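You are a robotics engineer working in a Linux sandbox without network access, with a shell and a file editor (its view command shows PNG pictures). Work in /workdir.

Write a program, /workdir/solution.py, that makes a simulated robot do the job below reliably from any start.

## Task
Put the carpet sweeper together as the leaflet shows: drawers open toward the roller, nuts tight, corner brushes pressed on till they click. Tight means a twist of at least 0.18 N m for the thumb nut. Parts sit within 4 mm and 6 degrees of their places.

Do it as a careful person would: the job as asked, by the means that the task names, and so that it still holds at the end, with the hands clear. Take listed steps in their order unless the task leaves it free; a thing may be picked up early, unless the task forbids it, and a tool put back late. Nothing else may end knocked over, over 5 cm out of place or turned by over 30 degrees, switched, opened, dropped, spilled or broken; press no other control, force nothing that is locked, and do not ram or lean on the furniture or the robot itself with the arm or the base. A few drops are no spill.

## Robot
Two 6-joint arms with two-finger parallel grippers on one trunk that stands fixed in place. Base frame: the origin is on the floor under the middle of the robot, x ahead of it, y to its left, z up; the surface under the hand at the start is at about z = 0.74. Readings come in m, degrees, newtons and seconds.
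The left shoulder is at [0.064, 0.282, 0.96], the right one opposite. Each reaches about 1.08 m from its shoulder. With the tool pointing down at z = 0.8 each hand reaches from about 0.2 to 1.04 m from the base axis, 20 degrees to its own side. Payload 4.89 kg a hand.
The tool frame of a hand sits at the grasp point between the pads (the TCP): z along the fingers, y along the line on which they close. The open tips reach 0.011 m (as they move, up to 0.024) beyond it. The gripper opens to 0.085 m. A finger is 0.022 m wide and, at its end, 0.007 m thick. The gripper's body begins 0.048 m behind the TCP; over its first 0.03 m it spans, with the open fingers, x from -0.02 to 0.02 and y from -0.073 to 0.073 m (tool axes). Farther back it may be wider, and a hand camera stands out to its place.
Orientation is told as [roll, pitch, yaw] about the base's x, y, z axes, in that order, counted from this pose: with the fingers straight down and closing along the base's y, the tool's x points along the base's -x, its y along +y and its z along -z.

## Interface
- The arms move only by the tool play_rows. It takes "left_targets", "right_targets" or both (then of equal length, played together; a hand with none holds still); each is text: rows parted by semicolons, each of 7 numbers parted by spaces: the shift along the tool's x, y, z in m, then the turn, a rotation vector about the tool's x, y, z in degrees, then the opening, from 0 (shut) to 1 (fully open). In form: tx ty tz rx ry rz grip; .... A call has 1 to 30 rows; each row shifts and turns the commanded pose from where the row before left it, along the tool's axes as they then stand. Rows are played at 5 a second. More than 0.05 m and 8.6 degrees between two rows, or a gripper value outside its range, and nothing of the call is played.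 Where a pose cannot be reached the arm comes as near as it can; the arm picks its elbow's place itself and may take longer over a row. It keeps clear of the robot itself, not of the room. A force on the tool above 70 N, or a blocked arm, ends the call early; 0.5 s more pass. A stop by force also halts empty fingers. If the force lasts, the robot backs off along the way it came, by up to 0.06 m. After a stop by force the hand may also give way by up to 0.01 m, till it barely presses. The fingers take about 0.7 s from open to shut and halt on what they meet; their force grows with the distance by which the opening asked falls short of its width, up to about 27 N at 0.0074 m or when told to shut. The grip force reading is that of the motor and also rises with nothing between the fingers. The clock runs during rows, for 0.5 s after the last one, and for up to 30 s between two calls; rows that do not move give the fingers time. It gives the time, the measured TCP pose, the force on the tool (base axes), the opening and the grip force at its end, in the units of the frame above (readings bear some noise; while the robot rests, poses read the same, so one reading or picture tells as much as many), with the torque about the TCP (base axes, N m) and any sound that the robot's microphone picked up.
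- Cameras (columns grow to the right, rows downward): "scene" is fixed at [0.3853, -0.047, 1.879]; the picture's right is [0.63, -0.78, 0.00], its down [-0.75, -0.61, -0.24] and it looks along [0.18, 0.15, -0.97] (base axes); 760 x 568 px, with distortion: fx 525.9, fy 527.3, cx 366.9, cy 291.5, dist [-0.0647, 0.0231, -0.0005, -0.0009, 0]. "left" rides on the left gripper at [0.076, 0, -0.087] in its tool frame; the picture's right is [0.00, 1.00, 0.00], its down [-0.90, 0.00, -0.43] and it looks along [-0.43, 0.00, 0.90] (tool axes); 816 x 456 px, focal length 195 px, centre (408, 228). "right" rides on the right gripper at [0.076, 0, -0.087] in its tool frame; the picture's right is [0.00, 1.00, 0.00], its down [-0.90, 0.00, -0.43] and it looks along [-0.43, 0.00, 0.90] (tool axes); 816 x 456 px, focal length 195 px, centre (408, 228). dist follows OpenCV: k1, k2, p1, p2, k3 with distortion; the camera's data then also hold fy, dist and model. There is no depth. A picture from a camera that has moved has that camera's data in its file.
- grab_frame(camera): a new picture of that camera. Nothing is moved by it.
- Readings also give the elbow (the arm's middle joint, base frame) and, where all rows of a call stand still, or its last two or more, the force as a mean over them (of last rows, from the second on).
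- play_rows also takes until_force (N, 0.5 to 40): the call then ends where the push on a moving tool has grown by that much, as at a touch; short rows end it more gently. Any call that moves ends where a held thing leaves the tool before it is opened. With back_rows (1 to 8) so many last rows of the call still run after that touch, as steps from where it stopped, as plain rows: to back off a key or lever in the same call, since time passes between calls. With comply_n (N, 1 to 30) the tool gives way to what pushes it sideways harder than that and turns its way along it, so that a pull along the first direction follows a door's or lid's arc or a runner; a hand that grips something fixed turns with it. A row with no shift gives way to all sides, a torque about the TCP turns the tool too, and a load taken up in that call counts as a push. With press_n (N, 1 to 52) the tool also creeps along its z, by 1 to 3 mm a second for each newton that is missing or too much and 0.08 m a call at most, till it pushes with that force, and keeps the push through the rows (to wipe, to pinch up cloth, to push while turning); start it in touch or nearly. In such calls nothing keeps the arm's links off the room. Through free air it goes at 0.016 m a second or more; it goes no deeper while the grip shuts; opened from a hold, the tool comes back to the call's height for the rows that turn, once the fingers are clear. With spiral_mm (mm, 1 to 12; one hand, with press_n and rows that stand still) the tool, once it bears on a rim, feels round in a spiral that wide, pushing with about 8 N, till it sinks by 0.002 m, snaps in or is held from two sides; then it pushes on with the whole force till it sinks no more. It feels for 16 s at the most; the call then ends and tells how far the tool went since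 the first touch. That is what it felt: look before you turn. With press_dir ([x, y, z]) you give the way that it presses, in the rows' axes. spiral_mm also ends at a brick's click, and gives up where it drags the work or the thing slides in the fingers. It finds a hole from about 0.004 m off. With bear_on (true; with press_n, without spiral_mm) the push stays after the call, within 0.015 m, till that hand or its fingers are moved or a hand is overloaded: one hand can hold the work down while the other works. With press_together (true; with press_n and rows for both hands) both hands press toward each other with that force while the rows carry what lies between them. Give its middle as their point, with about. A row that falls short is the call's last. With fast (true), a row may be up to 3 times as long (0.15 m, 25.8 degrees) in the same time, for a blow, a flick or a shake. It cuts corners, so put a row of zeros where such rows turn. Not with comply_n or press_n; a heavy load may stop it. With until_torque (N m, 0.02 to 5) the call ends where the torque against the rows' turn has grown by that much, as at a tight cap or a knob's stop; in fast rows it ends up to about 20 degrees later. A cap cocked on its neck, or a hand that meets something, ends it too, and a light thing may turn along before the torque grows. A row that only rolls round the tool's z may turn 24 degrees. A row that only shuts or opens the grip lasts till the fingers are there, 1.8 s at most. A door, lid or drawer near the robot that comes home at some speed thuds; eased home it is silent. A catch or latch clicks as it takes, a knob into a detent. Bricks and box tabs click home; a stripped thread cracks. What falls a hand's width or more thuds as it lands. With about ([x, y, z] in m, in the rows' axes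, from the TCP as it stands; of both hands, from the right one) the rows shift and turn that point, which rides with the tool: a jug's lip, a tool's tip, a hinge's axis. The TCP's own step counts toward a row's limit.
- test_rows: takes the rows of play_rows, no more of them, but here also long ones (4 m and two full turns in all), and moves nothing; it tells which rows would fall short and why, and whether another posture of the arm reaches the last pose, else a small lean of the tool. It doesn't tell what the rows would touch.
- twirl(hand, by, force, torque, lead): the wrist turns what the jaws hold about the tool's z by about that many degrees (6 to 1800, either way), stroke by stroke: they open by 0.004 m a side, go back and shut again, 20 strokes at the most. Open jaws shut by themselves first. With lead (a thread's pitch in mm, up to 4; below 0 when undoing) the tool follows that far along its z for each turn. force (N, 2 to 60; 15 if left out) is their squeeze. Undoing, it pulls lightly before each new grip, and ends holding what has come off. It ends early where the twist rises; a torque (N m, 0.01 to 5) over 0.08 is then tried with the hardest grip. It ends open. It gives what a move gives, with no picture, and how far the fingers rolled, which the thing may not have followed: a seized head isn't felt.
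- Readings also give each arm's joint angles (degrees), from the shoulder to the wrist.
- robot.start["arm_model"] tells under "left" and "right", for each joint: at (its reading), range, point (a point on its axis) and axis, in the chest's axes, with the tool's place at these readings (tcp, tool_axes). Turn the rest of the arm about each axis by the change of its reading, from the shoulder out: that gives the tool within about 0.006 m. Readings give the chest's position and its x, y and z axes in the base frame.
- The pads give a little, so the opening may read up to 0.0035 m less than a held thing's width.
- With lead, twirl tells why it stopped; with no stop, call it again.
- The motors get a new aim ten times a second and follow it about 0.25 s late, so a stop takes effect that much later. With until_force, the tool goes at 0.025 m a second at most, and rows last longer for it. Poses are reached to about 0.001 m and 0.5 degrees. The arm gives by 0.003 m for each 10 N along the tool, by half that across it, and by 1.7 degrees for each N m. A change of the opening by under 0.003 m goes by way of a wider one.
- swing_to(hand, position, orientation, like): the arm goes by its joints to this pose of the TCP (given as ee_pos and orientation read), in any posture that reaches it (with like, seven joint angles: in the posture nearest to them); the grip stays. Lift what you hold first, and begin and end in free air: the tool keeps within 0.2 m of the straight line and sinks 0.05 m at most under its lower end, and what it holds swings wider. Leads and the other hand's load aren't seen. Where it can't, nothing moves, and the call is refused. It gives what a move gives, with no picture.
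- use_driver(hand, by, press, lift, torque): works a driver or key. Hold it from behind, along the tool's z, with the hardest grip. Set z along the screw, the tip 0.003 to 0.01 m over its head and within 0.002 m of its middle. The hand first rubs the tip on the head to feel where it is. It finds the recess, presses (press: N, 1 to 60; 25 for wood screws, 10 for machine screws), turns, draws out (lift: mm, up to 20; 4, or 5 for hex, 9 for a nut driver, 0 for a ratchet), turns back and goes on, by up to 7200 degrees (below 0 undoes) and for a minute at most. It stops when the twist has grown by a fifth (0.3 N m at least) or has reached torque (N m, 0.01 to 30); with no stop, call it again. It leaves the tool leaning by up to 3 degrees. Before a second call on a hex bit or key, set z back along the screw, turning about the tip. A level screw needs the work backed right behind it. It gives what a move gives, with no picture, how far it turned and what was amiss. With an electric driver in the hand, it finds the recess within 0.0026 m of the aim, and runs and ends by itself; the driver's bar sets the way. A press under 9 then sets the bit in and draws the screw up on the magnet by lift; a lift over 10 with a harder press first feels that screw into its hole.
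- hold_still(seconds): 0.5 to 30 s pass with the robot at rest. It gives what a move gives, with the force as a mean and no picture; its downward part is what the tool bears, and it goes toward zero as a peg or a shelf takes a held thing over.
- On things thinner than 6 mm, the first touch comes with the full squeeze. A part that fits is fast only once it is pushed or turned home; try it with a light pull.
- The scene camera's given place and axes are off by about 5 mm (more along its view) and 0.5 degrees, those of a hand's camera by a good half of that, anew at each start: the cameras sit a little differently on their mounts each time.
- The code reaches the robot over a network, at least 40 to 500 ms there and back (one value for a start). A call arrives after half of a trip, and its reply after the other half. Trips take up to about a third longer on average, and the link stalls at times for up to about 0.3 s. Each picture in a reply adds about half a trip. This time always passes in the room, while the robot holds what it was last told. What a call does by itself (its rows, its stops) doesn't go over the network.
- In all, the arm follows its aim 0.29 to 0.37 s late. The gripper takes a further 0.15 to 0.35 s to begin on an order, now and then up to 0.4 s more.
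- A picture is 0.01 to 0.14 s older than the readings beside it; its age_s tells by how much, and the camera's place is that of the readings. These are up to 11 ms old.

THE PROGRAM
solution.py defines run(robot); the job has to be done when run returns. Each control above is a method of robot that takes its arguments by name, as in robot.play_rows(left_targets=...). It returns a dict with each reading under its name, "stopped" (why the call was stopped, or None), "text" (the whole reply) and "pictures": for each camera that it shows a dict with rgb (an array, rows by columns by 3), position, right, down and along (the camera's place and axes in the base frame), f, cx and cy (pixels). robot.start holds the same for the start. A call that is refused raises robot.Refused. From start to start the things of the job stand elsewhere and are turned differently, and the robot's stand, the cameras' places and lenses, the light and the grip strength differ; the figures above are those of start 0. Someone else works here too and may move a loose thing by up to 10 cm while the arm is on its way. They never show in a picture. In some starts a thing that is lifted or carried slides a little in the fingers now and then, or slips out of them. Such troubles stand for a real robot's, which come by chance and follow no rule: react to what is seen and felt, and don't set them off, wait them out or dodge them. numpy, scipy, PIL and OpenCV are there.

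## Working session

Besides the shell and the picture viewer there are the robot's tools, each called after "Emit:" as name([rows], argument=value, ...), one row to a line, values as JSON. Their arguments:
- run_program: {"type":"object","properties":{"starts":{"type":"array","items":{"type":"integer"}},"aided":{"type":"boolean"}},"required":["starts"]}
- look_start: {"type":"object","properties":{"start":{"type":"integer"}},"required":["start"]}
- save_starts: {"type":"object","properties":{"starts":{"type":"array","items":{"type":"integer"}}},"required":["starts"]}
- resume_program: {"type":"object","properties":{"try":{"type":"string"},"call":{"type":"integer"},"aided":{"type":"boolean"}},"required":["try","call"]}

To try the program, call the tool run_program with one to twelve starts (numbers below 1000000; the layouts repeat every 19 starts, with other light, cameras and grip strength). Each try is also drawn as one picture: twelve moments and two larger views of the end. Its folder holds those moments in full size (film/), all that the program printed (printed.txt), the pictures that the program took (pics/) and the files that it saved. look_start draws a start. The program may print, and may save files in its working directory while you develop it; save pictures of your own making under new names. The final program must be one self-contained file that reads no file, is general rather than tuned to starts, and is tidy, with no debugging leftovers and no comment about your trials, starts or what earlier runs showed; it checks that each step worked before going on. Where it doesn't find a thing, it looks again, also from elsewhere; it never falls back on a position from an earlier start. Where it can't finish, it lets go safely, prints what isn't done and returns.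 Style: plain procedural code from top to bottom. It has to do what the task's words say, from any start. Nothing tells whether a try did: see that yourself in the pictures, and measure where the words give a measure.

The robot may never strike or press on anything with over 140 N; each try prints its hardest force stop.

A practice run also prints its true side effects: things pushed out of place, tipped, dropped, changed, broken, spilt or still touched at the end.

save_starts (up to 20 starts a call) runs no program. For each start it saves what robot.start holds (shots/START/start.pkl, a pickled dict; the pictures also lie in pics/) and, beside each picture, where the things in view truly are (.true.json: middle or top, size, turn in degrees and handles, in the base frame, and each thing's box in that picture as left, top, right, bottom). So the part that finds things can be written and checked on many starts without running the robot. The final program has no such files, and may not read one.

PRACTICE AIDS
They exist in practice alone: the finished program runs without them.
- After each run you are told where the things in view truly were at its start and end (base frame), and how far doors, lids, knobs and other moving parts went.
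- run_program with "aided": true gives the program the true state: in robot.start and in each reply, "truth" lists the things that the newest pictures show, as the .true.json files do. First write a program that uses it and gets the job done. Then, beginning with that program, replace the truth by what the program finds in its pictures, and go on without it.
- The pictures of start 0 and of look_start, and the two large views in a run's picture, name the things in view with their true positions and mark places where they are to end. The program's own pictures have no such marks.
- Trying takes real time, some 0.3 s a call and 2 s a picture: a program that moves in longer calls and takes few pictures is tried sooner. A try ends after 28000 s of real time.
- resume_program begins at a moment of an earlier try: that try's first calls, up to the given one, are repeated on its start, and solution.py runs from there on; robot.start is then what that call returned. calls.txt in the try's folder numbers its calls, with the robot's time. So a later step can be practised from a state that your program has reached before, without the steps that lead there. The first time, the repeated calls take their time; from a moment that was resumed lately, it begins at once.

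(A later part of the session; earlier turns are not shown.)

```bash
cd /workdir && cat src/10_base.py src/20_vision.py
```

```text
"""Puts the carpet sweeper together: drawers, roller, wheels, plates, thumb nuts, corner brushes.

Lengths are in mm and angles in degrees; heights count from the table. A pose is a 4 x 4 matrix.
A hand's frame has z up along the fingers, y along the line on which they close, and the camera
on its -x side. Every part's frame is laid so that the fingers close along its y.
"""
import cv2
import numpy as np
from scipy.spatial.transform import Rotation

TABLE = np.array([0, 0, 740.0])
FULL_OPENING = 85.0
REACH = 806
WRIST_RANGE = 160
CLEAR_HEIGHT = 125
LOOKOUT_HEIGHT = 285

job = {}


class Trouble(Exception):
    """Something that keeps a step from going on."""


class DeadEnd(Trouble):
    """A trouble that another try won't mend."""


# ---------------------------------------------------------------- poses

def pose(x=0.0, y=0.0, z=0.0, yaw=0.0, pitch=0.0, roll=0.0):
    result = np.eye(4)
    result[:3, :3] = Rotation.from_euler("xyz", [roll, pitch, yaw], degrees=True).as_matrix()
    result[:3, 3] = x, y, z
    return result


def numbers(frame):
    """x, y, z, yaw, pitch and roll of a pose."""
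    roll, pitch, yaw = Rotation.from_matrix(frame[:3, :3]).as_euler("xyz", degrees=True)
    return np.array([*frame[:3, 3], yaw, pitch, roll])


def nudge(change):
    """The pose made of a shift and a rotation vector."""
    result = np.eye(4)
    result[:3, :3] = Rotation.from_rotvec(change[3:6], degrees=True).as_matrix()
    result[:3, 3] = change[:3]
    return result


def change_between(first, second):
    """The shift and rotation vector from one pose to another, along the first one's axes."""
    step = within(first, second)
    return np.r_[step[:3, 3], Rotation.from_matrix(step[:3, :3]).as_rotvec(degrees=True)]


def within(outer, frame):
    """A pose told in another pose's frame."""
    return np.linalg.inv(outer) @ frame


def place(frame, points):
    return np.asarray(points, float) @ frame[:3, :3].T + frame[:3, 3]


def raised(frame, rise):
    return pose(z=rise) @ frame


def at_height(frame, z):
    return raised(frame, z - frame[2, 3])


def apart(first, second):
    """The level distance between two poses."""
    return float(np.linalg.norm(first[:2, 3] - second[:2, 3]))


def lean_of(frame):
    return float(np.degrees(np.arccos(min(frame[2, 2], 1))))


def wrapped(angle):
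    return (angle + 180) % 360 - 180


CAMERA_MOUNT = pose(-76.3, 0, 86.7, 90, 0, 180 - 25.445)


# ---------------------------------------------------------------- the things

def box(xs, ys, zs):
    return np.array([(x, y, z) for x in xs for y in ys for z in zs], float)


def disc(radius, heights, x=0.0, y=0.0):
    turn = np.radians(np.arange(0, 360, 10))
    return np.array([(x + radius * np.cos(a), y + radius * np.sin(a), z) for z in heights for a in turn])


def both(value):
    return -value, value


def leaning(grasp, pivot, leans):
    """A grasp leant about a line that lies the given length below the tool point, with the fingertips kept as high."""
    return [raised(grasp @ pose(z=-pivot, pitch=lean) @ pose(z=pivot), 11 * abs(np.sin(np.radians(lean)))) for lean in leans]


RIM = 38.8
RED, YELLOW, BLUE = (1.6, -3.2, 1.6, 0), (0, 2, -2, 0), (-1.6, 0, 1.6, 0)
WHITE, DARK_GREY, GREY_ON_RED = (0.8, 0.8, 0.8, -2.4), (-3.8, 0, 2.6, 1.2), (-1.4, 2.2, 2.2, -0.1)
HALF_TURNS = [pose(), pose(yaw=180)]
ANY_TURNS = [pose(yaw=yaw) for yaw in range(0, 360, 15)]
LEANS = 0, -12, 12, -22, 22
TYRE = np.vstack([disc(26.6, both(6)), disc(24.8, both(7.9))])

# How each thing looks:
#   colour   weights on red, green and blue under which it stands out from the table
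#   solids   convex bodies that make up its outline, trusted only above the height "lowest"; holes likewise
#   edge     height of its clearest edges; repeat: the turn after which it looks the same
#   rests    heights at which its frame may lie
LOOKS = {
    "shell": dict(colour=RED, lowest=RIM - 0.1, edge=RIM, repeat=360, rests=[0], holes=[],
                  solids=[box(both(133.65), both(93.65), (0, RIM))] + [disc(18.75, (0, RIM), x, -112) for x in both(115)]),
    "drawer": dict(colour=WHITE, lowest=0, edge=35, repeat=180, rests=[0], holes=[],
                   solids=[box(both(82.75), both(26.85), [34.9])]),
    "roller": dict(colour=YELLOW, lowest=-9, edge=3, repeat=180, rests=[24], holes=[],
                   solids=[np.vstack([box(both(71.5), both(26.6), both(2)), box(both(71.5), both(15.5), [22.5])]),
                           disc(3, both(97))[:, [2, 0, 1]]]),
    "wheel": dict(colour=DARK_GREY, lowest=-99, edge=4, repeat=180, rests=[33.6, 26.6], holes=[],
                  solids=[TYRE[:, [0, 2, 1]]]),
    "seated wheel": dict(colour=GREY_ON_RED, lowest=5, edge=8, repeat=180, rests=[0], holes=[],
                         solids=[TYRE[:, [0, 2, 1]]]),
    "lying wheel": dict(colour=DARK_GREY, lowest=-99, edge=0, repeat=360, rests=[19.3],
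                        solids=[place(pose(pitch=30), TYRE)], holes=[place(pose(pitch=30), disc(19, [8]))]),
    "plate": dict(colour=BLUE, lowest=6.9, edge=7, repeat=180, rests=[10, 0],
                  solids=[box(both(93.75), both(28.85), (0, 7))],
                  holes=[box((31.4 * side, 88.5 * side), both(11.65), [7]) for side in both(1)] + [disc(3.8, [7])]),
    "nut": dict(colour=YELLOW, lowest=0, edge=11, repeat=0, rests=[0],
                solids=[disc(12.2, [13])], holes=[disc(3.2, [13])]),
    "brush": dict(colour=YELLOW, lowest=0, edge=19, repeat=0, rests=[0],
                  solids=[disc(22, (15.5, 20))], holes=[disc(9.8, (15.5, 18.2))]),
}

# How each part is handled, in the order of the leaflet:
#   slots    its places in the shell's frame (x along the roller, y toward the handle)
#   entry    how far above its slot it is still clear of the shell
#   chamfer  the heights above its slot between which it rests on a slope; below them it is in
#   bulk     the room that it takes
#   grasps   hand poses in its frame, the first being liked best
#   turns    the turns that make no difference to it; last_turns, if only these do for setting it down
#   width    the opening at which it is held, between those for taking it and for letting it go
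#   squeeze  the opening asked for, if the grip has to be soft
PARTS = {
    "drawer": dict(slots=[pose(0, 61.7, 3.5), pose(0, -61.7, 3.5, 180)], entry=40, chamfer=(2, 2),
                   bulk=box(both(83), both(27), (0, 35)), turns=[pose()], take=30, width=8.1, leave=22,
                   grasps=[grasp @ half for grasp in leaning(pose(z=61), 24, LEANS) for half in HALF_TURNS]),
    "roller": dict(slots=[pose(0, 0, 33.5)], entry=15, chamfer=(2, 6),
                   bulk=box(both(97), both(27), both(24)), turns=HALF_TURNS, take=46, width=31.6, leave=42,
                   grasps=[pose(x, 0, 29.5) for x in (0, 25, -25)]),
    "wheel": dict(slots=[pose(x, y, 33.6, 90) for x in both(107) for y in both(60)], entry=15, chamfer=(2, 6),
                  bulk=box(both(27), both(9), both(27)), take=32, width=16, leave=26, grasps=[pose(z=35.5)],
                  turns=[half @ pose(pitch=lean) for half in HALF_TURNS for lean in LEANS]),
    "lying wheel": dict(slots=[], bulk=LOOKS["lying wheel"]["solids"][0], take=74, width=53, leave=66,
                        grasps=[pose(pitch=-30) @ pose(z=11) @ half for half in HALF_TURNS],
                        turns=[pose()], last_turns=[turn @ pose(pitch=60) for turn in ANY_TURNS[::2]]),
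    "plate": dict(slots=[pose(x, 0, RIM, 90) for x in both(107)], entry=27, chamfer=(2, 2),
                  bulk=box(both(94), both(29), (0, 7)), turns=HALF_TURNS, take=74, width=58, leave=66,
                  grasps=[pose(x, 0, 20.3) for x in (44, -44)]),
    "nut": dict(slots=[pose(x, 0, RIM + 7) for x in both(107)], entry=18, chamfer=(7.5, 11.5),
                bulk=disc(13, (0, 13)), turns=ANY_TURNS, take=44, width=24.6, leave=37, grasps=[pose(z=25.5)]),
    "brush": dict(slots=[pose(x, -112, RIM, 90) for x in both(115)], entry=16, chamfer=(3, 8.8),
                  bulk=disc(23, (0, 22)), turns=ANY_TURNS, last_turns=HALF_TURNS,
                  take=64, width=45, squeeze=41.5, leave=54, grasps=leaning(pose(z=31), 12, LEANS[:3])),
}


def gripper_solids(opening):
    """The gripper as convex solids in the hand's frame, a little larger than it is."""
    gap, tip = opening / 2 - 0.8, -tip_reach(opening) - 1
    solids = [np.vstack([box(both(17), both(24), [51]), box(both(36), both(40), [75])])]
    links = [((12, gap, gap + 10, tip), (12, gap, gap + 18, tip + 40)),
             ((13, gap + 8, gap + 32, tip + 42), (15, 30, 73, 82)),
             ((21, gap - 1, gap + 16, tip + 38), (21, 4, 24, 75))]
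    for side in both(1):
        for link in links:
            solids.append(np.vstack([box(both(x), (side * inner, side * outer), [z]) for x, inner, outer, z in link]))
    return solids


# ---------------------------------------------------------------- pictures

def hand_of(picture):
    """The hand's pose when the picture was taken, freed of the offset between camera data and readings."""
    return pose(*(-picture["arm"]["bias"] - TABLE)) @ picture["hand"]


def camera_of(picture):
    return hand_of(picture) @ picture["arm"]["mount"]


def project(picture, points):
    """Pixels of points, and the points in the camera's axes."""
    seen = place(np.linalg.inv(camera_of(picture)), points)
    return picture["f"] * seen[..., :2] / np.maximum(seen[..., 2:], 1) + picture["centre"], seen


def sample(image, pixels):
    pixels = np.clip(pixels, -9999, 9999).astype(np.float32)
    return cv2.remap(image, pixels[..., 0], pixels[..., 1], cv2.INTER_LINEAR)


def masked(picture, solids):
    """The picture with what the solids hide marked as not free."""
    free = picture["free"].copy()
    for solid in solids:
        pixels, seen = project(picture, solid)
        if seen[:, 2].min() > 5:
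            cv2.fillConvexPoly(free, cv2.convexHull(np.round(pixels).astype(np.int32)), 0)
    return {**picture, "free": free}


def grab(arm):
    """A new picture of the hand's camera, scaled so that the table reads 1 in every colour."""
    shot = job["robot"].grab_frame(camera=arm["name"])["pictures"][arm["name"]]
    camera = pose(*1000 * np.array(shot["position"]))
    camera[:3, :3] = Rotation.from_matrix(np.c_[shot["right"], shot["down"], shot["along"]]).as_matrix()
    image = shot["rgb"].astype(np.float32)
    picture = {"arm": arm, "hand": camera @ np.linalg.inv(CAMERA_MOUNT), "f": shot["f"],
               "centre": np.array([shot["cx"], shot["cy"]]) - 0.5,
               "free": np.pad(np.ones(np.subtract(image.shape[:2], 2), np.float32), 1)}
    arm["pictures"] += 1
    arm["bias"] += np.clip((hand_of(picture) - read_pose(arm))[:3, 3], -2, 2) / min(arm["pictures"], 12)
    picture = masked(picture, [place(hand_of(picture), solid) for solid in gripper_solids(read_opening(arm))])
    colours = image[::3, ::3][picture["free"][::3, ::3] > 0]
    greyish = (colours.min(1) > 0.55 * colours.max(1)) & (colours.max(1) > 0.6 * np.median(colours.max(1)))
    picture["image"] = image / (np.median(colours[greyish] if greyish.any() else colours, axis=0) + 1e-3)
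    job["last_picture"] = picture
    return picture


def standing_out(image, kind):
    """How much more each pixel has of the thing's colour than the table has."""
    *weights, offset = LOOKS[kind]["colour"]
    return image @ np.float32(weights) + offset


# ---------------------------------------------------------------- fitting outlines

def outline(picture, solids, covers, frame, lowest):
    """Points on the uncovered outline of joined convex solids as the camera sees it, and outward pixel normals."""
    eye = camera_of(picture)[:3, 3]

    def flat(own):
        points = place(frame, own)
        return 100 * (points[:, :2] - eye[:2]) / np.maximum(eye[2] - points[:, 2:], 1)

    hulls = [solid[cv2.convexHull(np.float32(flat(solid)), returnPoints=False)[:, 0]] for solid in solids + covers]
    points, tangents = [np.zeros((0, 3))], [np.zeros((0, 3))]
    for hull in hulls[:len(solids)]:
        sides = np.roll(hull, -1, 0) - hull
        counts = np.maximum(1, np.round(np.linalg.norm(sides, axis=1) / 3)).astype(int)
        which = np.repeat(np.arange(len(hull)), counts)
        share = np.concatenate([(np.arange(count) + 0.5) / count for count in counts])
        own = hull[which] + share[:, None] * sides[which]
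        keep = own[:, 2] >= lowest
        for other in hulls:
            if other is not hull:
                corners = flat(other)
                ways = np.roll(corners, -1, 0) - corners
                inward = ways[:, ::-1] * [-1, 1] / (np.linalg.norm(ways, axis=1, keepdims=True) + 1e-9)
                keep &= ((flat(own)[:, None] - corners) * inward).sum(2).min(1) < -1
        points.append(place(frame, own[keep]))
        tangents.append(sides[which][keep] @ frame[:3, :3].T)
    points, tangents = np.vstack(points), np.vstack(tangents)
    along = project(picture, points + 0.01 * tangents)[0] - project(picture, points)[0]
    return points, along[:, ::-1] * [-1, 1] / (np.linalg.norm(along, axis=1, keepdims=True) + 1e-12)


def edges(picture, kind, frame, span):
    """Looks for the edge within span pixels of each visible point of the thing's outline.

    Gives rows of: the point (3), the pixels that it moves outward per mm of shift (3),
    the edge's offset in pixels, its strength, and how much the colour inside it stands out.
    """
    look = LOOKS[kind]
    covers = [place(slot, PARTS[name]["bulk"]) for name, slot in job["fitted"] if kind == "shell"]
    outer, inner = (outline(picture, look[key], covers, frame, look["lowest"]) for key in ("solids", "holes"))
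    points, normals = np.vstack([outer[0], inner[0]]), np.vstack([outer[1], -inner[1]])
    if not len(points):
        return np.zeros((0, 9))
    pixels, seen = project(picture, points)
    steps = np.arange(-span - 1.5, span + 1.51, 0.5)
    line = pixels[:, None] + steps[:, None] * normals[:, None]
    beside = normals[:, None, ::-1] * [-1, 1]
    profile = standing_out(sum(sample(picture["image"], line + shift * beside) for shift in (-0.8, 0, 0.8)) / 3, kind)
    free = sample(picture["free"], line) > 0.99
    fall = (profile[:, :-4] - profile[:, 4:]) * free[:, 2:-2]
    before, here, after = fall[:, :-2], fall[:, 1:-1], fall[:, 2:]
    peaks = np.where((here >= before) & (here > after) & (profile[:, :-6] > 0.12), here, 0)
    best = np.arange(len(points)), (peaks * np.exp(-0.5 * (steps[3:-3] / span) ** 2)).argmax(1)
    bend = np.minimum(before[best] - 2 * here[best] + after[best], -1e-6)
    offset = steps[3:-3][best[1]] + np.clip(0.25 * (before[best] - after[best]) / bend, -0.5, 0.5)
    pull = np.c_[normals, -(normals * seen[:, :2]).sum(1) / seen[:, 2]] * picture["f"] / seen[:, 2:]
    rows = np.c_[points, pull @ camera_of(picture)[:3, :3].T, offset, peaks[best], profile[best]]
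    return rows[free[:, abs(steps) <= 2].all(1) & (seen[:, 2] > 20)]


def leverage(found, frame):
    """How the outline points move outward as the frame shifts along, and turns about, its own axes."""
    axes, pull = frame[:3, :3], found[:, 3:6]
    return np.c_[pull @ axes, np.radians(np.cross(found[:, :3] - frame[:3, 3], pull) @ axes)]


def agreement(pictures, kind, frame):
    """The share of the visible outline at which the pictures show an edge of the thing's colour."""
    found = np.vstack([edges(picture, kind, frame, 2) for picture in pictures])
    good = (abs(found[:, 6]) < 1.3) & (found[:, 7] > 0.1) & (found[:, 8] > 0.15)
    return float(good.sum() / max(len(found), 20))


def fit(pictures, kind, frame, leeway, spans=(5, 5, 3, 3, 2, 1.5, 1.5), mount_leeway=None):
    """Moves a thing's frame, within its leeway, till its outline lies on the pictures' edges.

    With mount_leeway the place of the camera on its hand is corrected too.
    """
    arm, first_frame = pictures[0]["arm"], frame
    first_mount = arm["mount"]
    leeway = np.maximum(np.r_[leeway, np.zeros(6) if mount_leeway is None else mount_leeway], 1e-4)
    change = np.zeros(12)
    for span in spans:
        stiffness, force = np.diag(leeway ** -2.0), -change / leeway ** 2
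        for picture in pictures:
            found = edges(picture, kind, frame, span)
            slopes = np.c_[leverage(found, frame), -leverage(found, camera_of(picture))]
            weighted = slopes.T * np.clip(found[:, 7] / 0.12 - 0.5, 0, 1) / (1 + (3 * found[:, 6] / span) ** 2)
            stiffness, force = stiffness + weighted @ slopes, force + weighted @ found[:, 6]
        change += np.linalg.solve(stiffness, force)
        frame = first_frame @ nudge(change[:6])
        if mount_leeway is not None:
            arm["mount"] = first_mount @ nudge(change[6:])
    return frame


def fit_level(pictures, kind, frame):
    """Fits a thing that lies level at a known height."""
    return fit(pictures, kind, frame, [6, 6, 0, 0, 0, 4 if LOOKS[kind]["repeat"] else 0])


# ---------------------------------------------------------------- searching the table

CELL = 3.0


def table_grid(centre, radius, z):
    """Points CELL apart, at one height, on the part of the working area that lies near the centre."""
    xs = np.arange(max(200, centre[0] - radius), min(1150, centre[0] + radius), CELL)
    ys = np.arange(max(-720, centre[1] - radius), min(720, centre[1] + radius), CELL)
    return np.dstack([*np.meshgrid(xs, ys), np.full((len(ys), len(xs)), z)])


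def seen_from_above(picture, grid):
    """The picture laid out on a grid, and how well it shows each cell, from 0 to 1."""
    pixels, seen = project(picture, grid)
    steepness = (camera_of(picture)[2, 3] - grid[..., 2]) / np.linalg.norm(seen, axis=2)
    free = cv2.erode(np.float32((sample(picture["free"], pixels) > 0.99) & (seen[..., 2] > 20)), np.ones((5, 5)))
    return sample(picture["image"], pixels), np.float32(free * np.clip(2.5 * (steepness - 0.55), 0, 1) ** 2)


def slopes_of(values):
    smooth = cv2.GaussianBlur(np.float32(values), (0, 0), 0.9)
    return np.stack([cv2.Sobel(smooth, -1, 1, 0, scale=0.125), cv2.Sobel(smooth, -1, 0, 1, scale=0.125)])


def footprint(kind, yaw, size):
    """The thing seen from above on a square of 2 size + 1 cells."""
    fine = np.zeros((4 * (2 * size + 1),) * 2, np.uint8)
    for key, shade in ("solids", 255), ("holes", 0):
        for solid in LOOKS[kind][key]:
            corners = 4 * (place(pose(yaw=yaw), solid)[:, :2] / CELL + size) + 1.5
            cv2.fillConvexPoly(fine, cv2.convexHull(np.round(corners).astype(np.int32)), shade)
    return cv2.resize(fine, None, fx=0.25, fy=0.25, interpolation=cv2.INTER_AREA) / np.float32(255)


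def likely_places(pictures, kind, centre, radius, count, rise=0):
    """The poses near the centre, that much above the table, at which the view best matches the thing's footprint."""
    look = LOOKS[kind]
    height = look["rests"][0] + rise
    size = int(np.linalg.norm(np.vstack(look["solids"])[:, :2], axis=1).max() / CELL) + 4
    grid = table_grid(centre, radius + size * CELL, height + look["edge"])
    field, total = np.zeros((3, *grid.shape[:2]), np.float32), np.zeros(grid.shape[:2], np.float32)
    for picture in pictures:
        image, weight = seen_from_above(picture, grid)
        shade = np.maximum(standing_out(image, kind), -0.1)
        slopes = slopes_of(shade)
        field += weight * np.stack([*slopes / np.sqrt((slopes ** 2).sum(0) + 0.06 ** 2), np.clip(shade / 0.4, 0, 1)])
        total += weight
    field /= np.maximum(total, 0.3)
    yaws, scores = np.arange(0, max(look["repeat"], 1), 4), []
    for yaw in yaws:
        shape = footprint(kind, yaw, size)
        rims = slopes_of(shape)
        patterns = *rims / np.linalg.norm(rims, axis=0).sum(), shape / shape.sum()
        across, along, filled = (cv2.filter2D(layer, -1, pattern, borderType=cv2.BORDER_CONSTANT)
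                                 for layer, pattern in zip(field, patterns))
        scores.append((across + along) * np.sqrt(np.maximum(filled, 0)))
    best, turn = np.max(scores, 0), np.argmax(scores, 0)
    best[np.linalg.norm(grid[..., :2] - centre[:2], axis=2) > radius] = 0
    places = []
    while len(places) < count and best.max() > 0.15:
        cell = np.unravel_index(best.argmax(), best.shape)
        places.append(pose(*grid[cell][:2], height, yaws[turn[cell]]))
        best[np.linalg.norm(grid - grid[cell], axis=2) < 22] = 0
    return places


def distinct(findings):
    """The findings (agreement, kind, pose) that don't lie on a better one, the best first."""
    kept = []
    for share, kind, frame in sorted(findings, key=lambda finding: -finding[0]):
        if all(apart(frame, other) > 1.6 * np.vstack(LOOKS[kind]["solids"])[:, 1].max() + 10 for _, _, other in kept):
            kept.append((share, kind, frame))
    return kept


def find(pictures, kind, centre, radius, count):
    """The things of a kind that the pictures show near the centre, the best seen first."""
    found = []
    for rough in likely_places(pictures, kind, centre, radius, count):
        views = [picture for picture in pictures if len(edges(picture, kind, rough, 2)) >= 20]
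        views = sorted(views, key=lambda picture: apart(camera_of(picture), rough))[:2]
        if len(views) < min(2, len(pictures)):
            continue
        rests = LOOKS[kind]["rests"]
        height = fit(views, kind, rough, [6, 6, 10, 0, 0, 4])[2, 3] if len(rests) > 1 else 0
        frame = fit_level(views, kind, at_height(rough, min(rests, key=lambda rest: abs(rest - height))))
        trace("height", kind, height, agreement(views, kind, frame)) if len(rests) > 1 and len(pictures) < 3 and agreement(views, kind, frame) > 0.5 else 0  #D
        shares = [agreement([view], kind, frame) for view in views]
        if max(shares) > 0.66 and min(shares) > 0.4:
            found.append((np.mean(shares), kind, frame))
    return [frame for _, _, frame in distinct(found)]


def find_tumbled(pictures, kind, centre, radius):
    """Findings of a thing near the centre that may lie tilted, and on top of other things."""
    found = []
    for rise in 0, 20, RIM, RIM + 15:
        for rough in likely_places(pictures, kind, centre, radius, 4, rise):
            leeway = [8, 8, 12, 12, 12, 15 if LOOKS[kind]["repeat"] else 0]
            frame = fit(pictures, kind, rough, leeway, (9, 7, 5, 4, 3, 3, 2, 2, 1.5, 1.5))
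            found.append((agreement(pictures, kind, frame), kind, frame))
    return [finding for finding in found if finding[0] > 0.55]


def clutter(pictures, grid):
    """1 at the cells of a grid that aren't seen to be bare table."""
    marks, total = np.zeros(grid.shape[:2]), np.zeros(grid.shape[:2])
    for picture in pictures:
        image, weight = seen_from_above(picture, grid)
        grey = image.mean(2)
        odd = (np.ptp(image, axis=2) > 0.2 * grey) | (grey < 0.45) | (np.linalg.norm(slopes_of(grey), axis=0) > 0.045)
        marks, total = marks + weight * odd, total + weight
    return np.uint8((marks > 0.4 * total) | (total < 0.1))
```

```bash
cd /workdir && cat src/30_motion.py src/40_look.py
```

```text
# ---------------------------------------------------------------- moving the hands

def read_pose(arm):
    reply, name = job["reply"], arm["name"]
    roll, pitch, yaw = reply[name + "_orientation"]
    return pose(*(1000 * np.array(reply[name + "_ee_pos"]) - TABLE), yaw, pitch, roll)


def read_opening(arm):
    return 1000 * job["reply"][arm["name"] + "_opening"]


def new_arm(name, side):
    arm = {"name": name, "side": side, "mount": CAMERA_MOUNT, "bias": np.zeros(3), "pictures": 0, "hold": None}
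    arm["aim"] = read_pose(arm)
    arm["opening"] = min(FULL_OPENING, read_opening(arm))
    return arm


def tip_reach(opening):
    """How far the fingertips stand beyond the tool point."""
    return float(np.interp(opening, [0, 12, 25, 42, 59, 72, 85], [24, 24.2, 23.8, 22.3, 19.1, 15.6, 10.8]))


def from_shoulder(arm, point):
    """A point told from the shoulder, and the heading at which the arm's plane has to stand for it."""
    offset = point - [60, 420 * arm["side"], 960] + TABLE
    aside = np.arcsin(min(134 / np.hypot(*offset[:2]), 1))
    return offset, np.degrees(np.arctan2(offset[1], offset[0]) + arm["side"] * aside)


def stretch(arm, frame):
    """How far upper arm and forearm have to reach for this pose of the hand."""
    wrist, heading = from_shoulder(arm, place(frame, [0, 0, 242]))
    outward = pose(yaw=heading)[:3, 0]
    lean = np.arctan2(frame[:3, 2] @ outward, frame[2, 2])
    return np.hypot(wrist @ outward - 100 * np.cos(lean), wrist[2] + 100 * np.sin(lean))


def wrist_turn(arm, frame):
    """How far the wrist stands from the middle of its range at this pose of the hand."""
    return wrapped(numbers(frame)[3] - from_shoulder(arm, place(frame, [0, 0, 242]))[1])


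def rows_along(arm, goals, stride, sweep=7.5):
    """Rows that lead the hand through the goals, turning the way that the wrist's range allows."""
    rows, here = [], arm["aim"]
    for goal in goals:
        first, last = numbers(here), numbers(goal)
        swing = wrist_turn(arm, goal) - wrist_turn(arm, here)
        last[3] = first[3] + swing + wrapped(last[3] - first[3] - swing)
        span = last - first
        count = int(max(np.linalg.norm(span[:3]) / stride, np.linalg.norm(span[3:]) / sweep)) + 1
        for index in range(1, count + 1):
            there = pose(*(first + span * index / count))
            rows.append(change_between(here, there) * [-0.001, 0.001, -0.001, -1, 1, -1])
            here = there
    return rows


def targets(arm, rows):
    grip = arm["opening"] / FULL_OPENING
    text = "; ".join(" ".join(f"{value:.6f}" for value in [*row, grip]) for row in rows)
    return {arm["name"] + "_targets": text}


def play(arm, rows, **options):
    job["reply"] = reply = job["robot"].play_rows(**targets(arm, rows), **options)
    job["clicked"] |= any(sound in str(reply.get("heard")) for sound in ("snap", "click"))
    if arm["hold"] and "left the tool" in (reply["stopped"] or ""):
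        arm["hold"]["dropped"] = True
    return reply


def move(arm, *goals, stride=40, **options):
    """Moves the hand through the goals. Returns why it was stopped on the way, or None."""
    rows = rows_along(arm, goals, stride) + [np.zeros(6)]
    for first in range(0, len(rows), 30):
        stopped = play(arm, rows[first:first + 30], **options)["stopped"]
        if stopped:
            arm["aim"] = read_pose(arm)
            return stopped
    miss = change_between(goals[-1], read_pose(arm))
    astray = np.linalg.norm(miss[:3]) > 4 or np.linalg.norm(miss[3:]) > 2.5
    arm["aim"] = goals[-1] @ nudge(miss * (1 if astray else 0.25))
    return None


def feel_to(arm, goal, stride=5, force=4):
    """Moves slowly to the goal, or till the hand meets something. Returns how far above the goal it ended."""
    if move(arm, goal, stride=stride, until_force=force) and apart(arm["aim"], goal) < 2.5:
        arm["aim"] = at_height(goal, arm["aim"][2, 3])
    return read_pose(arm)[2, 3] - goal[2, 3]


def bear_down(arm, force):
    """Presses down lightly for a moment, giving way to all sides."""
    down = read_pose(arm)[2, :3] * [1, -1, 1]
    play(arm, [np.zeros(6)] * 7, press_n=force, comply_n=1, press_dir=down.round(4).tolist())
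    arm["aim"] = read_pose(arm)


def travel(arm, goal, height=CLEAR_HEIGHT):
    """Goes to the goal by way of the given height. Sideways it goes on the robot's side of both ends."""
    here = arm["aim"]
    start, end = at_height(here, max(height, here[2, 3])), at_height(goal, max(height, goal[2, 3]))
    way = [start] if start[2, 3] > here[2, 3] + 1 else []
    ahead = end[0, 3] - start[0, 3]
    if abs(ahead) > 30 and abs(end[1, 3] - start[1, 3]) > 130 and min(start[2, 3], end[2, 3]) < LOOKOUT_HEIGHT - 5:
        way.append(pose(x=-ahead) @ end if ahead > 0 else pose(x=ahead) @ start)
    way += [end, goal] if end[2, 3] > goal[2, 3] + 1 else [goal]
    if "short" in job["robot"].test_rows(**targets(arm, rows_along(arm, way, 100, 25)))["text"]:
        raise Trouble(f"the {arm['name']} hand can't reach {np.round(goal[:3, 3])}")
    stopped = move(arm, *way)
    if stopped:
        raise Trouble(f"the {arm['name']} hand was stopped: {stopped}")


def set_opening(arm, opening):
    """Opens or shuts the fingers and returns the opening that they came to."""
    arm["opening"] = opening
    play(arm, [np.zeros(6)] * 2)
    return read_opening(arm)


def park(arm):
    home = pose(430, 480 * arm["side"], LOOKOUT_HEIGHT + 15)
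    if apart(arm["aim"], home) > 10:
        travel(arm, home)


def make_room_for(arm):
    for other in job["arms"]:
        if other is not arm:
            park(other)


# ---------------------------------------------------------------- looking for things

def look_at(arm, frame, distance, turn=0, tilt=0):
    """A picture of a place, from as nearly above it as the arm's reach allows."""
    point = frame[:3, 3]
    heading = from_shoulder(arm, point)[1]
    hand = pose(yaw=turn, pitch=tilt) @ pose(-0.12 * distance, 0, distance) @ pose(*-CAMERA_MOUNT[:3, 3])
    views = [pose(*point, heading, -lean) @ hand for lean in range(0, 45, 4)]
    make_room_for(arm)
    travel(arm, next((view for view in views if stretch(arm, view) < REACH), views[-1]))
    return grab(arm)


def nearest_arm(frame):
    return min(job["arms"], key=lambda arm: stretch(arm, pose(*frame[:3, 3])))


def survey():
    """Takes pictures of the whole working area, each time from slightly other places."""
    shift = np.array([(0, 0), (-45, 55), (30, -50), (-60, -40)][job["surveys"] % 4])
    job["surveys"] += 1
    job["overview"] = []
    for arm in job["arms"]:
        make_room_for(arm)
        arm["opening"] = FULL_OPENING
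        for spot, pitch in ((480, 330), 0), ((780, 360), -10), ((760, 120), -10), ((520, 110), 0):
            x, y = spot + shift
            travel(arm, pose(x, y * arm["side"], LOOKOUT_HEIGHT, 0, pitch))
            job["overview"].append(grab(arm))


def calibrate(arm, shell):
    """Finds how the camera sits on the hand, from views of the shell. Returns the shell's pose if they all agree."""
    views = (-95, 18, 200), (-80, -12, 200), (0, 0, 165), (0, -15, 220), (80, -12, 200), (95, 18, 200)
    pictures = [look_at(arm, raised(shell, RIM), distance, turn, tilt) for turn, tilt, distance in views]
    arm["mount"] = CAMERA_MOUNT
    shell = fit(pictures, "shell", shell, [8, 8, 0, 0, 0, 3], (10, 10, 6, 6, 4, 3, 2, 2, 1.5, 1.5),
                mount_leeway=[3, 3, 3, 0.6, 0.6, 0.6])
    note("calibrated", arm["name"], numbers(shell)[:4], change_between(CAMERA_MOUNT, arm["mount"]), np.array([agreement([p], "shell", shell) for p in pictures]))  #D
    if min(agreement([picture], "shell", shell) for picture in pictures) > 0.7:
        return shell
    arm["mount"] = CAMERA_MOUNT
    return None


def search_shell():
    """Finds the shell, and with it the places of both cameras."""
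    for attempt in range(4):
        survey()
        for shell in likely_places(job["overview"], "shell", np.array([650, 0]), 450, 1 + attempt // 2):
            for arm in job["arms"][::-1]:
                shell = calibrate(arm, shell) if shell is not None else None
            if shell is not None:
                job["shell"] = shell
                return
    raise Trouble("the shell is nowhere to be seen")


def track_shell(picture):
    """Brings the shell's pose up to date from a picture that looks into it."""
    shell = fit_level([picture], "shell", job["shell"])
    trace("shell", change_between(job["shell"], shell)[[0, 1, 5]], agreement([picture], "shell", shell))  #D
    if agreement([picture], "shell", shell) < 0.65:
        found = find([picture], "shell", job["shell"][:3, 3], 130, 4)
        if not found:
            raise Trouble("the shell isn't where it was")
        shell = found[0]
    job["shell"] = shell


def revisit_shell():
    """Makes sure of the shell's pose, and searches anew if it is gone from there."""
    try:
        track_shell(look_at(nearest_arm(job["shell"]), raised(job["shell"], RIM), 220))
    except Trouble:
        search_shell()


def is_loose(part):
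    """Whether a part lies in the working area and outside the shell."""
    x, y = within(job["shell"], part)[:2, 3]
    return (abs(x) > 140 or not -125 < y < (170 if abs(x) < 40 else 100)) and apart(job["shell"], part) < 750


def leads_for(kind):
    """Where the overview shows loose parts of a kind."""
    found = find(job["overview"], kind, np.array([650, 0]), 680, 8 + 3 * len(PARTS[kind]["slots"]))
    trace("leads", kind, *[numbers(part)[:4].round() for part in found])  #D
    return [part for part in found if is_loose(part)]


def locate(kind):
    """Finds a part that is still to be fitted and returns its pose as seen from close by."""
    for attempt in range(4):
        while job["leads"]:
            lead = job["leads"].pop(0)
            tilts = (-18, 0) if len(LOOKS[kind]["rests"]) > 1 else (0,)
            pictures = [look_at(nearest_arm(lead), lead, 240, tilt=tilt) for tilt in tilts]
            found = [part for part in find(pictures, kind, lead[:3, 3], 130, 7) if is_loose(part)]
            found.sort(key=lambda part: apart(part, lead))
            trace("close look", kind, numbers(lead)[:4], *[numbers(part)[:4] for part in found])  #D
            if found:
                job["leads"] = found + [other for other in job["leads"] if all(apart(other, part) > 20 for part in found)]
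                return found[0]
        if attempt < 3:
            survey()
            job["leads"] = leads_for(kind)
    raise Trouble(f"no further {kind} is to be seen")


def look_for_stray(kind, near):
    """Looks from three sides for a part that has fallen and doesn't lie as a loose part should.

    Gives the name for how it lies and its pose, or None. Parts that lie well become leads.
    """
    pictures = [look_at(nearest_arm(near), at_height(near, 30), 225, turn, tilt) for turn, tilt in ((-80, 16), (0, -10), (80, 16))]
    names = ("wheel", "seated wheel", "lying wheel") if kind == "wheel" else (kind,)
    fitted = [job["shell"] @ slot for name, slot in job["fitted"] if name == kind]
    for share, name, part in distinct(sum((find_tumbled(pictures, name, near[:3, 3], 150) for name in names), [])):
        name = kind if name == "seated wheel" else name
        trace("stray?", name, share, numbers(part))  #D
        rests = min(abs(part[2, 3] - rest) for rest in LOOKS[kind]["rests"]) < 3.5 and lean_of(part) < 6
        if name == kind and rests and is_loose(part):
            job["leads"] = [part] + [lead for lead in job["leads"] if apart(lead, part) > 20]
        elif all(apart(part, other) > 10 for other in fitted):
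            return name, part
    return None


def facing_right_way(drawer):
    """The drawer's pose, turned so that its open side is at -y. The closed side shows a bright wall."""
    arm = nearest_arm(drawer)
    toward = np.sign((from_shoulder(arm, drawer[:3, 3])[0] @ drawer[:3, 1]))
    near = drawer if toward > 0 else drawer @ pose(yaw=180)
    for aside in 95, 130:
        picture = look_at(arm, near @ pose(y=-aside), 235)
        near = confirm(picture, "drawer", near)
        wall, table = (np.median(sample(picture["image"], project(picture, place(near, strip))[0][None]).mean(2))
                       for strip in (box(range(-60, 61, 4), [-26.85], zs) for zs in (range(8, 23, 2), (-8, -6, -4))))
        note("drawer side", wall / table)  #D
        if abs(wall / table - 1.2) > 0.15:
            break
    return near if wall / table < 1.2 else near @ pose(yaw=180)


def confirm(picture, kind, part, least=0.6):
    """The part's pose, refined, if the picture shows it about where it was."""
    seen = fit_level([picture], kind, part)
    trace("confirm", kind, change_between(part, seen)[[0, 1, 5]], agreement([picture], kind, seen))  #D
    if agreement([picture], kind, seen) < least:
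        raise Trouble(f"the {kind} isn't where it was")
    return seen
```

```bash
cd /workdir && cat src/50_task.py
```

```text
# ---------------------------------------------------------------- choosing a hand and a grip

def effort(arm, frame):
    """How awkward a pose of the hand is; infinite if it or the way down to it is out of reach."""
    far = max(stretch(arm, frame), stretch(arm, at_height(frame, 150)))
    turn = abs(wrist_turn(arm, frame))
    if far > REACH or turn > WRIST_RANGE:
        return np.inf
    return (turn / 90) ** 2 + lean_of(frame) / 6 + (far / REACH) ** 8


def hindrance(kind, part):
    """A function that tells how much speaks against a pose of the hand on a part.

    That is: grips like it that have failed, and at a round part what lies under the open fingers.
    """
    marked = np.zeros((0, 3))
    if not LOOKS[kind]["repeat"]:
        grid = table_grid(part[:3, 3], 90, 10)
        marked = grid[clutter([job["last_picture"]], grid) > 0]
    gap = PARTS[kind]["take"] / 2

    def against(hand):
        x, y, _ = abs(place(np.linalg.inv(hand), marked)).T
        failures = sum(apart(hand, grip) < 6 and abs(hand[:3, 1] @ grip[:3, 1]) > 0.85 for grip in job["failed_grips"])
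        return np.sum((x < 16) & (y > gap) & (y < gap + 26)) / 15 + 20 * failures
    return against


def best_turn(arm, turns, frame, grasp, against=lambda hand: 0):
    """The least effort with which the hand can hold a part at this pose, and the part's turn for it."""
    costs = [effort(arm, frame @ turn @ grasp) + against(frame @ turn @ grasp) for turn in turns]
    return min(costs), turns[int(np.argmin(costs))]


def best_way(kind, part, target, against=lambda hand: 0):
    """The easiest way to take a part to a target, or None: the arm, the grasp and the part's turns at both ends."""
    rules, ways = PARTS[kind], []
    for arm in job["arms"]:
        for grasp in rules["grasps"]:
            taking, first = best_turn(arm, rules["turns"], part, grasp, against)
            leaving, last = best_turn(arm, rules.get("last_turns", rules["turns"]), target, grasp)
            cost = taking + leaving + (apart(grasp, rules["grasps"][0]) > 20)
            ways.append(dict(cost=cost, kind=kind, arm=arm, grasp=grasp, part=part @ first, turn=last))
    way = min(ways, key=lambda way: way["cost"])
    return way if np.isfinite(way["cost"]) else None


def free_spots(arm, kind):
    """Poses on the bare table, near the shell, at which a part can be left."""
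    grid = table_grid(np.array([480, 0]), 300, 0)
    room = CELL * cv2.distanceTransform(1 - clutter(job["overview"], grid), cv2.DIST_L2, 5)
    picture = look_at(arm, pose(*grid[np.unravel_index(room.argmax(), room.shape)]), 330)
    room = CELL * cv2.distanceTransform(1 - clutter([picture], grid), cv2.DIST_L2, 5)
    needed = np.linalg.norm(PARTS[kind]["bulk"][:, :2], axis=1).max() + 45
    spots = grid[::8, ::8][room[::8, ::8] > min(needed, room.max() - 10)]
    spots = sorted(spots, key=lambda spot: np.linalg.norm(spot - job["shell"][:3, 3]))[:8]
    return [pose(*spot[:2], LOOKS[kind]["rests"][-1], yaw) for spot in spots for yaw in (0, 90, -90)]


def stopover(kind, name, part, slot=None):
    """The easiest way for a part to a spot on the table from which it can be taken on to the slot, if one is given."""
    against, ways = hindrance(name, part), []
    for spot in free_spots(nearest_arm(part), kind):
        way = best_way(name, part, spot, against)
        onward = {"cost": 0} if slot is None else best_way(kind, spot, job["shell"] @ slot)
        if way and onward:
            ways.append({**way, "cost": way["cost"] + onward["cost"], "spot": spot})
    if not ways:
        raise Trouble(f"no hand can take the {kind} to its place")
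    return min(ways, key=lambda way: way["cost"])


def plan(kind, part):
    """The next move for a loose part: into the farthest slot that one hand can take it to.

    If there is none, the part goes to a spot from which the other hand can take it on.
    For a wheel, which might roll away there, one that is already in the shell makes room instead.
    """
    shell, against = job["shell"], hindrance(kind, part)
    slots = sorted(open_slots(kind), key=lambda slot: -apart(shell @ slot, part))
    for slot in slots:
        way = best_way(kind, part, shell @ slot, against)
        if way:
            return {**way, "slot": slot}
    for source in (slot for name, slot in job["fitted"] if name == kind == "wheel"):
        way = best_way(kind, shell @ source, shell @ slots[0])
        if way and best_way(kind, part, shell @ source):
            return {**way, "slot": slots[0], "source": source}
    return stopover(kind, kind, part, slots[0])


# ---------------------------------------------------------------- taking and carrying

def fit_in_hand(picture, hold, spans):
    """The held part's pose in the hand, where it can only have slid along the pads."""
    hand = hand_of(picture)
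    roll = 10 if hold["kind"] == "brush" else 0
    seen = fit([picture], hold["kind"], hand @ hold["seen"], [2, 0.3, 5, roll, 8, 0.2], spans)
    return within(hand, seen)


def grip(arm, kind, part, grasp, stray):
    """Closes the fingers on a part, looking again on the way down, and notes how it sits in the hand."""
    rules, in_view = PARTS[kind], is_loose(part) and not stray
    make_room_for(arm)
    arm["opening"] = rules["take"]
    travel(arm, at_height(part @ grasp, max(CLEAR_HEIGHT, (part @ grasp)[2, 3] + 40)))
    blocked = feel_to(arm, raised(part @ grasp, 28)) > 2.5
    part = confirm(grab(arm), kind, part) if in_view else part
    job["failed_grips"].append(part @ grasp)
    if blocked or feel_to(arm, part @ grasp) > (6 if stray else 2.5):
        raise Trouble(f"the fingers met something on the way to the {kind}")
    width = set_opening(arm, rules.get("squeeze", 0))
    trace("width", width)  #D
    if not (width > arm["opening"] + 1.5 if stray else abs(width - rules["width"]) < 2.5):
        raise Trouble(f"the fingers didn't get hold of the {kind}")
    job["failed_grips"].pop()
    picture = grab(arm)
    hand = hand_of(picture)
    x, y, z, yaw, pitch, roll = numbers(within(hand, confirm(picture, kind, part, 0.45) if in_view else part))
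    held = pose(x, 0, z, 180 * round(yaw / 180), pitch, roll)
    hold = {"kind": kind, "origin": hand @ held, "grasp": grasp, "part": held, "seen": held, "width": width, "dropped": False}
    hold["seen"] = fit_in_hand(picture, hold, (3, 2, 1.5, 1.5))
    trace("held", change_between(np.linalg.inv(grasp), hold["part"]), y, wrapped(2 * yaw) / 2, change_between(hold["part"], hold["seen"]))  #D
    arm["hold"] = hold


def pick_up(way, stray=False):
    """Grips a part and lifts it clear of all other things."""
    arm = way["arm"]
    note("plan", way["kind"], numbers(way["part"]), arm["name"], numbers(way["part"] @ way["grasp"])[3:], numbers(way.get("spot", job["shell"] @ way.get("slot", pose())) @ way["turn"] @ way["grasp"]), [k for k in ("spot", "source") if k in way])  #D
    grip(arm, way["kind"], way["part"], way["grasp"], stray)
    job["fitted"] = [(kind, slot) for kind, slot in job["fitted"] if slot is not way.get("source")]
    job["leads"] = [lead for lead in job["leads"] if apart(lead, way["part"]) > 20]
    if feel_to(arm, raised(arm["aim"], 15), force=15) < -3 and still_held(arm):
        raise Trouble(f"the {way['kind']} is caught on something")
    carry(arm, aloft(arm, arm["hold"]["origin"]))
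    watch_hold(arm)


def still_held(arm):
    hold = arm["hold"]
    return bool(hold) and not hold["dropped"] and read_opening(arm) > max(hold["width"] - 6, arm["opening"] + 0.8)


def watch_hold(arm):
    """Takes a picture, notes any sliding of the held part, and returns the picture with that part masked."""
    hold = arm["hold"]
    kind = hold["kind"]
    if not still_held(arm):
        raise Trouble(f"the {kind} slipped out of the fingers")
    picture = grab(arm)
    hand = hand_of(picture)
    fits = [fit_in_hand(picture, hold, spans) for spans in ((4, 3, 2, 1.5, 1.5), (12, 8, 5, 3, 2, 1.5, 1.5))]
    before, *shares = (agreement([picture], kind, hand @ frame) for frame in [hold["seen"]] + fits)
    seen = fits[int(np.argmax(shares))]
    shifts = leverage(edges(picture, kind, hand @ seen, 2), hand @ seen) @ change_between(hold["seen"], seen)
    trace("in hand", kind, change_between(hold["seen"], seen), np.sqrt(np.mean(shifts ** 2)), before, *shares, read_opening(arm))  #D
    if max(shares) > max(before + 0.07, 0.65) and np.mean(shifts ** 2) > 0.8 ** 2:
        note("slid", kind, change_between(hold["seen"], seen))  #D
        hold["part"], hold["seen"] = seen @ within(hold["seen"], hold["part"]), seen
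    return masked(picture, [place(hand @ hold["part"], PARTS[kind]["bulk"])])


def hand_for(arm, target):
    """The hand's pose that puts the held part at the target."""
    return target @ np.linalg.inv(arm["hold"]["part"])


def aloft(arm, target):
    """The hand's pose that holds the part over the target, high enough to pass over all other things."""
    hold, hand = arm["hold"], hand_for(arm, target)
    sits = hold["part"], np.linalg.inv(hold["grasp"])
    bottom = min(place(hand @ sit, PARTS[hold["kind"]]["bulk"])[:, 2].min() for sit in sits)
    return raised(hand, max(80 - bottom, 25))


def carry(arm, goal):
    travel(arm, goal, goal[2, 3])


def let_go(arm):
    """Opens the fingers a little and draws them straight up."""
    set_opening(arm, min(FULL_OPENING, max(PARTS[arm["hold"]["kind"]]["leave"], read_opening(arm) + 8)))
    arm["hold"] = None
    move(arm, raised(arm["aim"], 30), at_height(arm["aim"], max(CLEAR_HEIGHT, arm["aim"][2, 3] + 30)), stride=15)


def set_down(arm, target):
    """Sets the held part down where it is to wait."""
    if apart(arm["aim"], hand_for(arm, target)) > 3:
        carry(arm, aloft(arm, target))
        watch_hold(arm)
    if feel_to(arm, raised(hand_for(arm, target), 12)) < 2.5:
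        feel_to(arm, raised(hand_for(arm, target), -12), stride=2)
    trace("set down", change_between(target, read_pose(arm) @ arm["hold"]["part"]))  #D
    let_go(arm)
    job["leads"].insert(0, target)


# ---------------------------------------------------------------- fitting the parts

def open_slots(kind):
    return [slot for slot in PARTS[kind]["slots"] if not any(slot is taken for _, taken in job["fitted"])]


def look_into_shell(arm, seat):
    """Carries the held part to where the camera looks into the shell, and brings the shell's pose up to date."""
    over = aloft(arm, job["shell"] @ seat)
    way = job["shell"][:2, 3] - (over @ CAMERA_MOUNT)[:2, 3]
    views = [pose(*share * way, 15) @ over for share in (0.8, 0.6, 0.4, 0.2)]
    view = next((view for view in views if stretch(arm, view) < REACH and abs(wrist_turn(arm, view)) < WRIST_RANGE + 5), over)
    travel(arm, view, over[2, 3])
    track_shell(watch_hold(arm))


def lower_once(arm, target):
    """Lowers the held part till it meets something, and eases it down a chamfer. Returns how far it stays short."""
    kind = arm["hold"]["kind"]
    entry, (low, high) = PARTS[kind]["entry"], PARTS[kind]["chamfer"]
    feel_to(arm, raised(hand_for(arm, target), entry))
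    watch_hold(arm)
    if np.linalg.norm(change_between(raised(hand_for(arm, target), entry), arm["aim"])) > 1.5:
        feel_to(arm, raised(hand_for(arm, target), entry))
    gap = feel_to(arm, raised(hand_for(arm, target), -5), stride=1.5) - 5
    note("lowered", kind, change_between(target, read_pose(arm) @ arm["hold"]["part"]), job["clicked"])  #D
    progress = 1
    while low <= gap < high and progress > 0.5 and still_held(arm) and not job["clicked"]:
        bear_down(arm, 5.5 if kind == "brush" else 8)
        progress = gap - (arm["aim"] - hand_for(arm, target))[2, 3]
        gap -= progress
        note("eased", kind, change_between(target, read_pose(arm) @ arm["hold"]["part"]), job["clicked"])  #D
    return gap


def lower_into(arm, seat):
    """Lowers the held part into its seat; where it stays short, lifts it and tries close by."""
    kind = arm["hold"]["kind"]
    around = [0.9 * turn[:2, 0] for turn in ANY_TURNS[::6] + ANY_TURNS[3::6]]
    for attempt, shift in enumerate([(0, 0)] * 2 + around):
        if attempt % 6 == 0:
            look_into_shell(arm, seat)
            carry(arm, aloft(arm, job["shell"] @ seat))
        job["clicked"] = False
        gap = lower_once(arm, job["shell"] @ seat @ pose(*shift))
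        if (kind == "brush" and job["clicked"]) or (still_held(arm) and -2.5 < gap < PARTS[kind]["chamfer"][0]):
            return
        move(arm, raised(arm["aim"], max(PARTS[kind]["entry"] - gap, 3)), stride=10)
    raise Trouble(f"the {kind} doesn't go into its place")


def tighten(arm, seat):
    """Runs the nut down its stud till the twist reaches its goal twice running."""
    centre = (arm["aim"] @ arm["hold"]["part"])[:2, 3]
    lowest = at_height(pose(*centre, 0, numbers(arm["aim"])[3]), (seat @ arm["hold"]["grasp"])[2, 3])
    turns, stops = 0, 0
    for _ in range(9):
        job["reply"] = reply = job["robot"].twirl(hand=arm["name"], by=720, lead=1.0, torque=0.25)
        arm["aim"], arm["opening"] = read_pose(arm), read_opening(arm)
        note("twirl", reply["stopped"], reply.get("fingers rolled"), change_between(lowest, arm["aim"]))  #D
        turns += reply.get("fingers rolled", 0) / 360
        stops = stops + 1 if "torque asked" in (reply["stopped"] or "") else 0
        move(arm, raised(lowest, max(6 - turns, 1.5)))
        if stops == 2:
            break
    if stops < 2 or turns < 4:
        raise DeadEnd("a nut doesn't run down its stud and get tight")


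def press_home(arm, seat):
    """Presses a brush that sits on its peg down with the shut fingertips, till it clicks."""
    touching = at_height(pose(*seat[:3, 3], numbers(arm["aim"])[3], numbers(arm["aim"])[4]), seat[2, 3] + 21.6 + tip_reach(0))
    set_opening(arm, 0)
    for force in 9, 18:
        feel_to(arm, raised(touching, 10))
        gap = feel_to(arm, raised(touching, -8), stride=1.5, force=force) - 8
        note("pressed", gap, job["clicked"])  #D
        if job["clicked"]:
            break
    move(arm, at_height(arm["aim"], CLEAR_HEIGHT), stride=15)
    set_opening(arm, FULL_OPENING)
    if not job["clicked"] and abs(gap) > 1:
        raise DeadEnd("a brush doesn't click onto its peg")


def is_seated(arm, kind, slot):
    """Looks whether a part lies in its slot."""
    picture = look_at(arm, raised(job["shell"] @ pose(*slot[:2, 3] * 0.8), RIM), 185)
    track_shell(masked(picture, [place(job["shell"] @ slot, PARTS[kind]["bulk"])]))
    target, name = job["shell"] @ slot, "seated wheel" if kind == "wheel" else kind
    seen = fit([picture], name, target, [2, 2, 0, 0, 0, 2 if LOOKS[kind]["repeat"] else 0], (3, 2, 1.5, 1.5))
    note("seated", kind, change_between(target, seen), agreement([picture], name, seen))  #D
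    return agreement([picture], name, seen) > 0.4


def fit_one(kind):
    """Brings one part of a kind one step on: into a slot, or to a stopover."""
    part = locate(kind)
    way = plan(kind, facing_right_way(part) if kind == "drawer" else part)
    arm = way["arm"]
    pick_up(way)
    if "spot" in way:
        set_down(arm, way["spot"] @ way["turn"])
        return
    lower_into(arm, way["slot"] @ way["turn"])
    seat = job["shell"] @ way["slot"]
    if kind == "nut":
        tighten(arm, seat)
    let_go(arm)
    if kind == "brush" and not job["clicked"]:
        press_home(arm, seat)
    job["fitted"].append((kind, way["slot"]))
    if not is_seated(arm, kind, way["slot"]):
        job["fitted"].pop()
        job["lost_at"] = seat
        raise (DeadEnd if kind in ("nut", "brush") else Trouble)(f"the {kind} isn't seen in its place")


# ---------------------------------------------------------------- when something goes wrong

def clear_hands():
    """Puts back what a hand still holds and draws both hands clear of the work."""
    for arm in job["arms"]:
        if still_held(arm):
            job["lost_at"] = arm["hold"]["origin"]
            try:
                set_down(arm, arm["hold"]["origin"])
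            except Trouble:
                feel_to(arm, at_height(arm["aim"], 25 if still_held(arm) else arm["aim"][2, 3]))
        if arm["hold"]:
            job["lost_at"] = arm["aim"] @ arm["hold"]["part"]
            let_go(arm)
        if arm["aim"][2, 3] < CLEAR_HEIGHT - 5:
            set_opening(arm, min(FULL_OPENING, max(arm["opening"], read_opening(arm) + 10)))
            move(arm, at_height(arm["aim"], CLEAR_HEIGHT), stride=15)


def rescue(kind):
    """Looks where a part was lost, and if it lies awry or in the shell, sets it on the table."""
    stray = look_for_stray(kind, job["lost_at"])
    if stray:
        job["lost_at"] = stray[1]
        way = stopover(kind, *stray)
        pick_up(way, stray=True)
        set_down(way["arm"], way["spot"] @ way["turn"])
    job["lost_at"] = way["spot"] if stray else None


# ---------------------------------------------------------------- the whole job

def fit_all(kind):
    job["leads"], job["lost_at"], job["failed_grips"] = leads_for(kind), None, []
    troubles = 0
    for _ in range(30):
        if not open_slots(kind):
            return
        try:
            if job["lost_at"] is None:
                fit_one(kind)
            else:
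                rescue(kind)
        except Trouble as trouble:
            troubles += 1
            if troubles > 7 or isinstance(trouble, DeadEnd):
                raise
            print(f"Trying again: {trouble}.")
            clear_hands()
            revisit_shell()
    raise DeadEnd(f"the {kind} keeps going astray")


def run(robot):
    job.update(robot=robot, reply=robot.start, fitted=[], leads=[], surveys=0, clicked=False)
    job["arms"] = [new_arm("left", 1), new_arm("right", -1)]
    try:
        search_shell()
        for kind in PARTS:
            if open_slots(kind):
                fit_all(kind)
    except (Trouble, robot.Refused) as trouble:
        print(f"Stopped: {trouble}.")
    try:
        clear_hands()
        for arm in job["arms"]:
            park(arm)
    except (Trouble, robot.Refused) as trouble:
        print(f"The hands aren't parked: {trouble}.")
    missing = [f"{len(open_slots(kind))} x {kind}" for kind in PARTS if open_slots(kind)]
    print("Not fitted: " + ", ".join(missing) if missing else "The sweeper is put together.")
```

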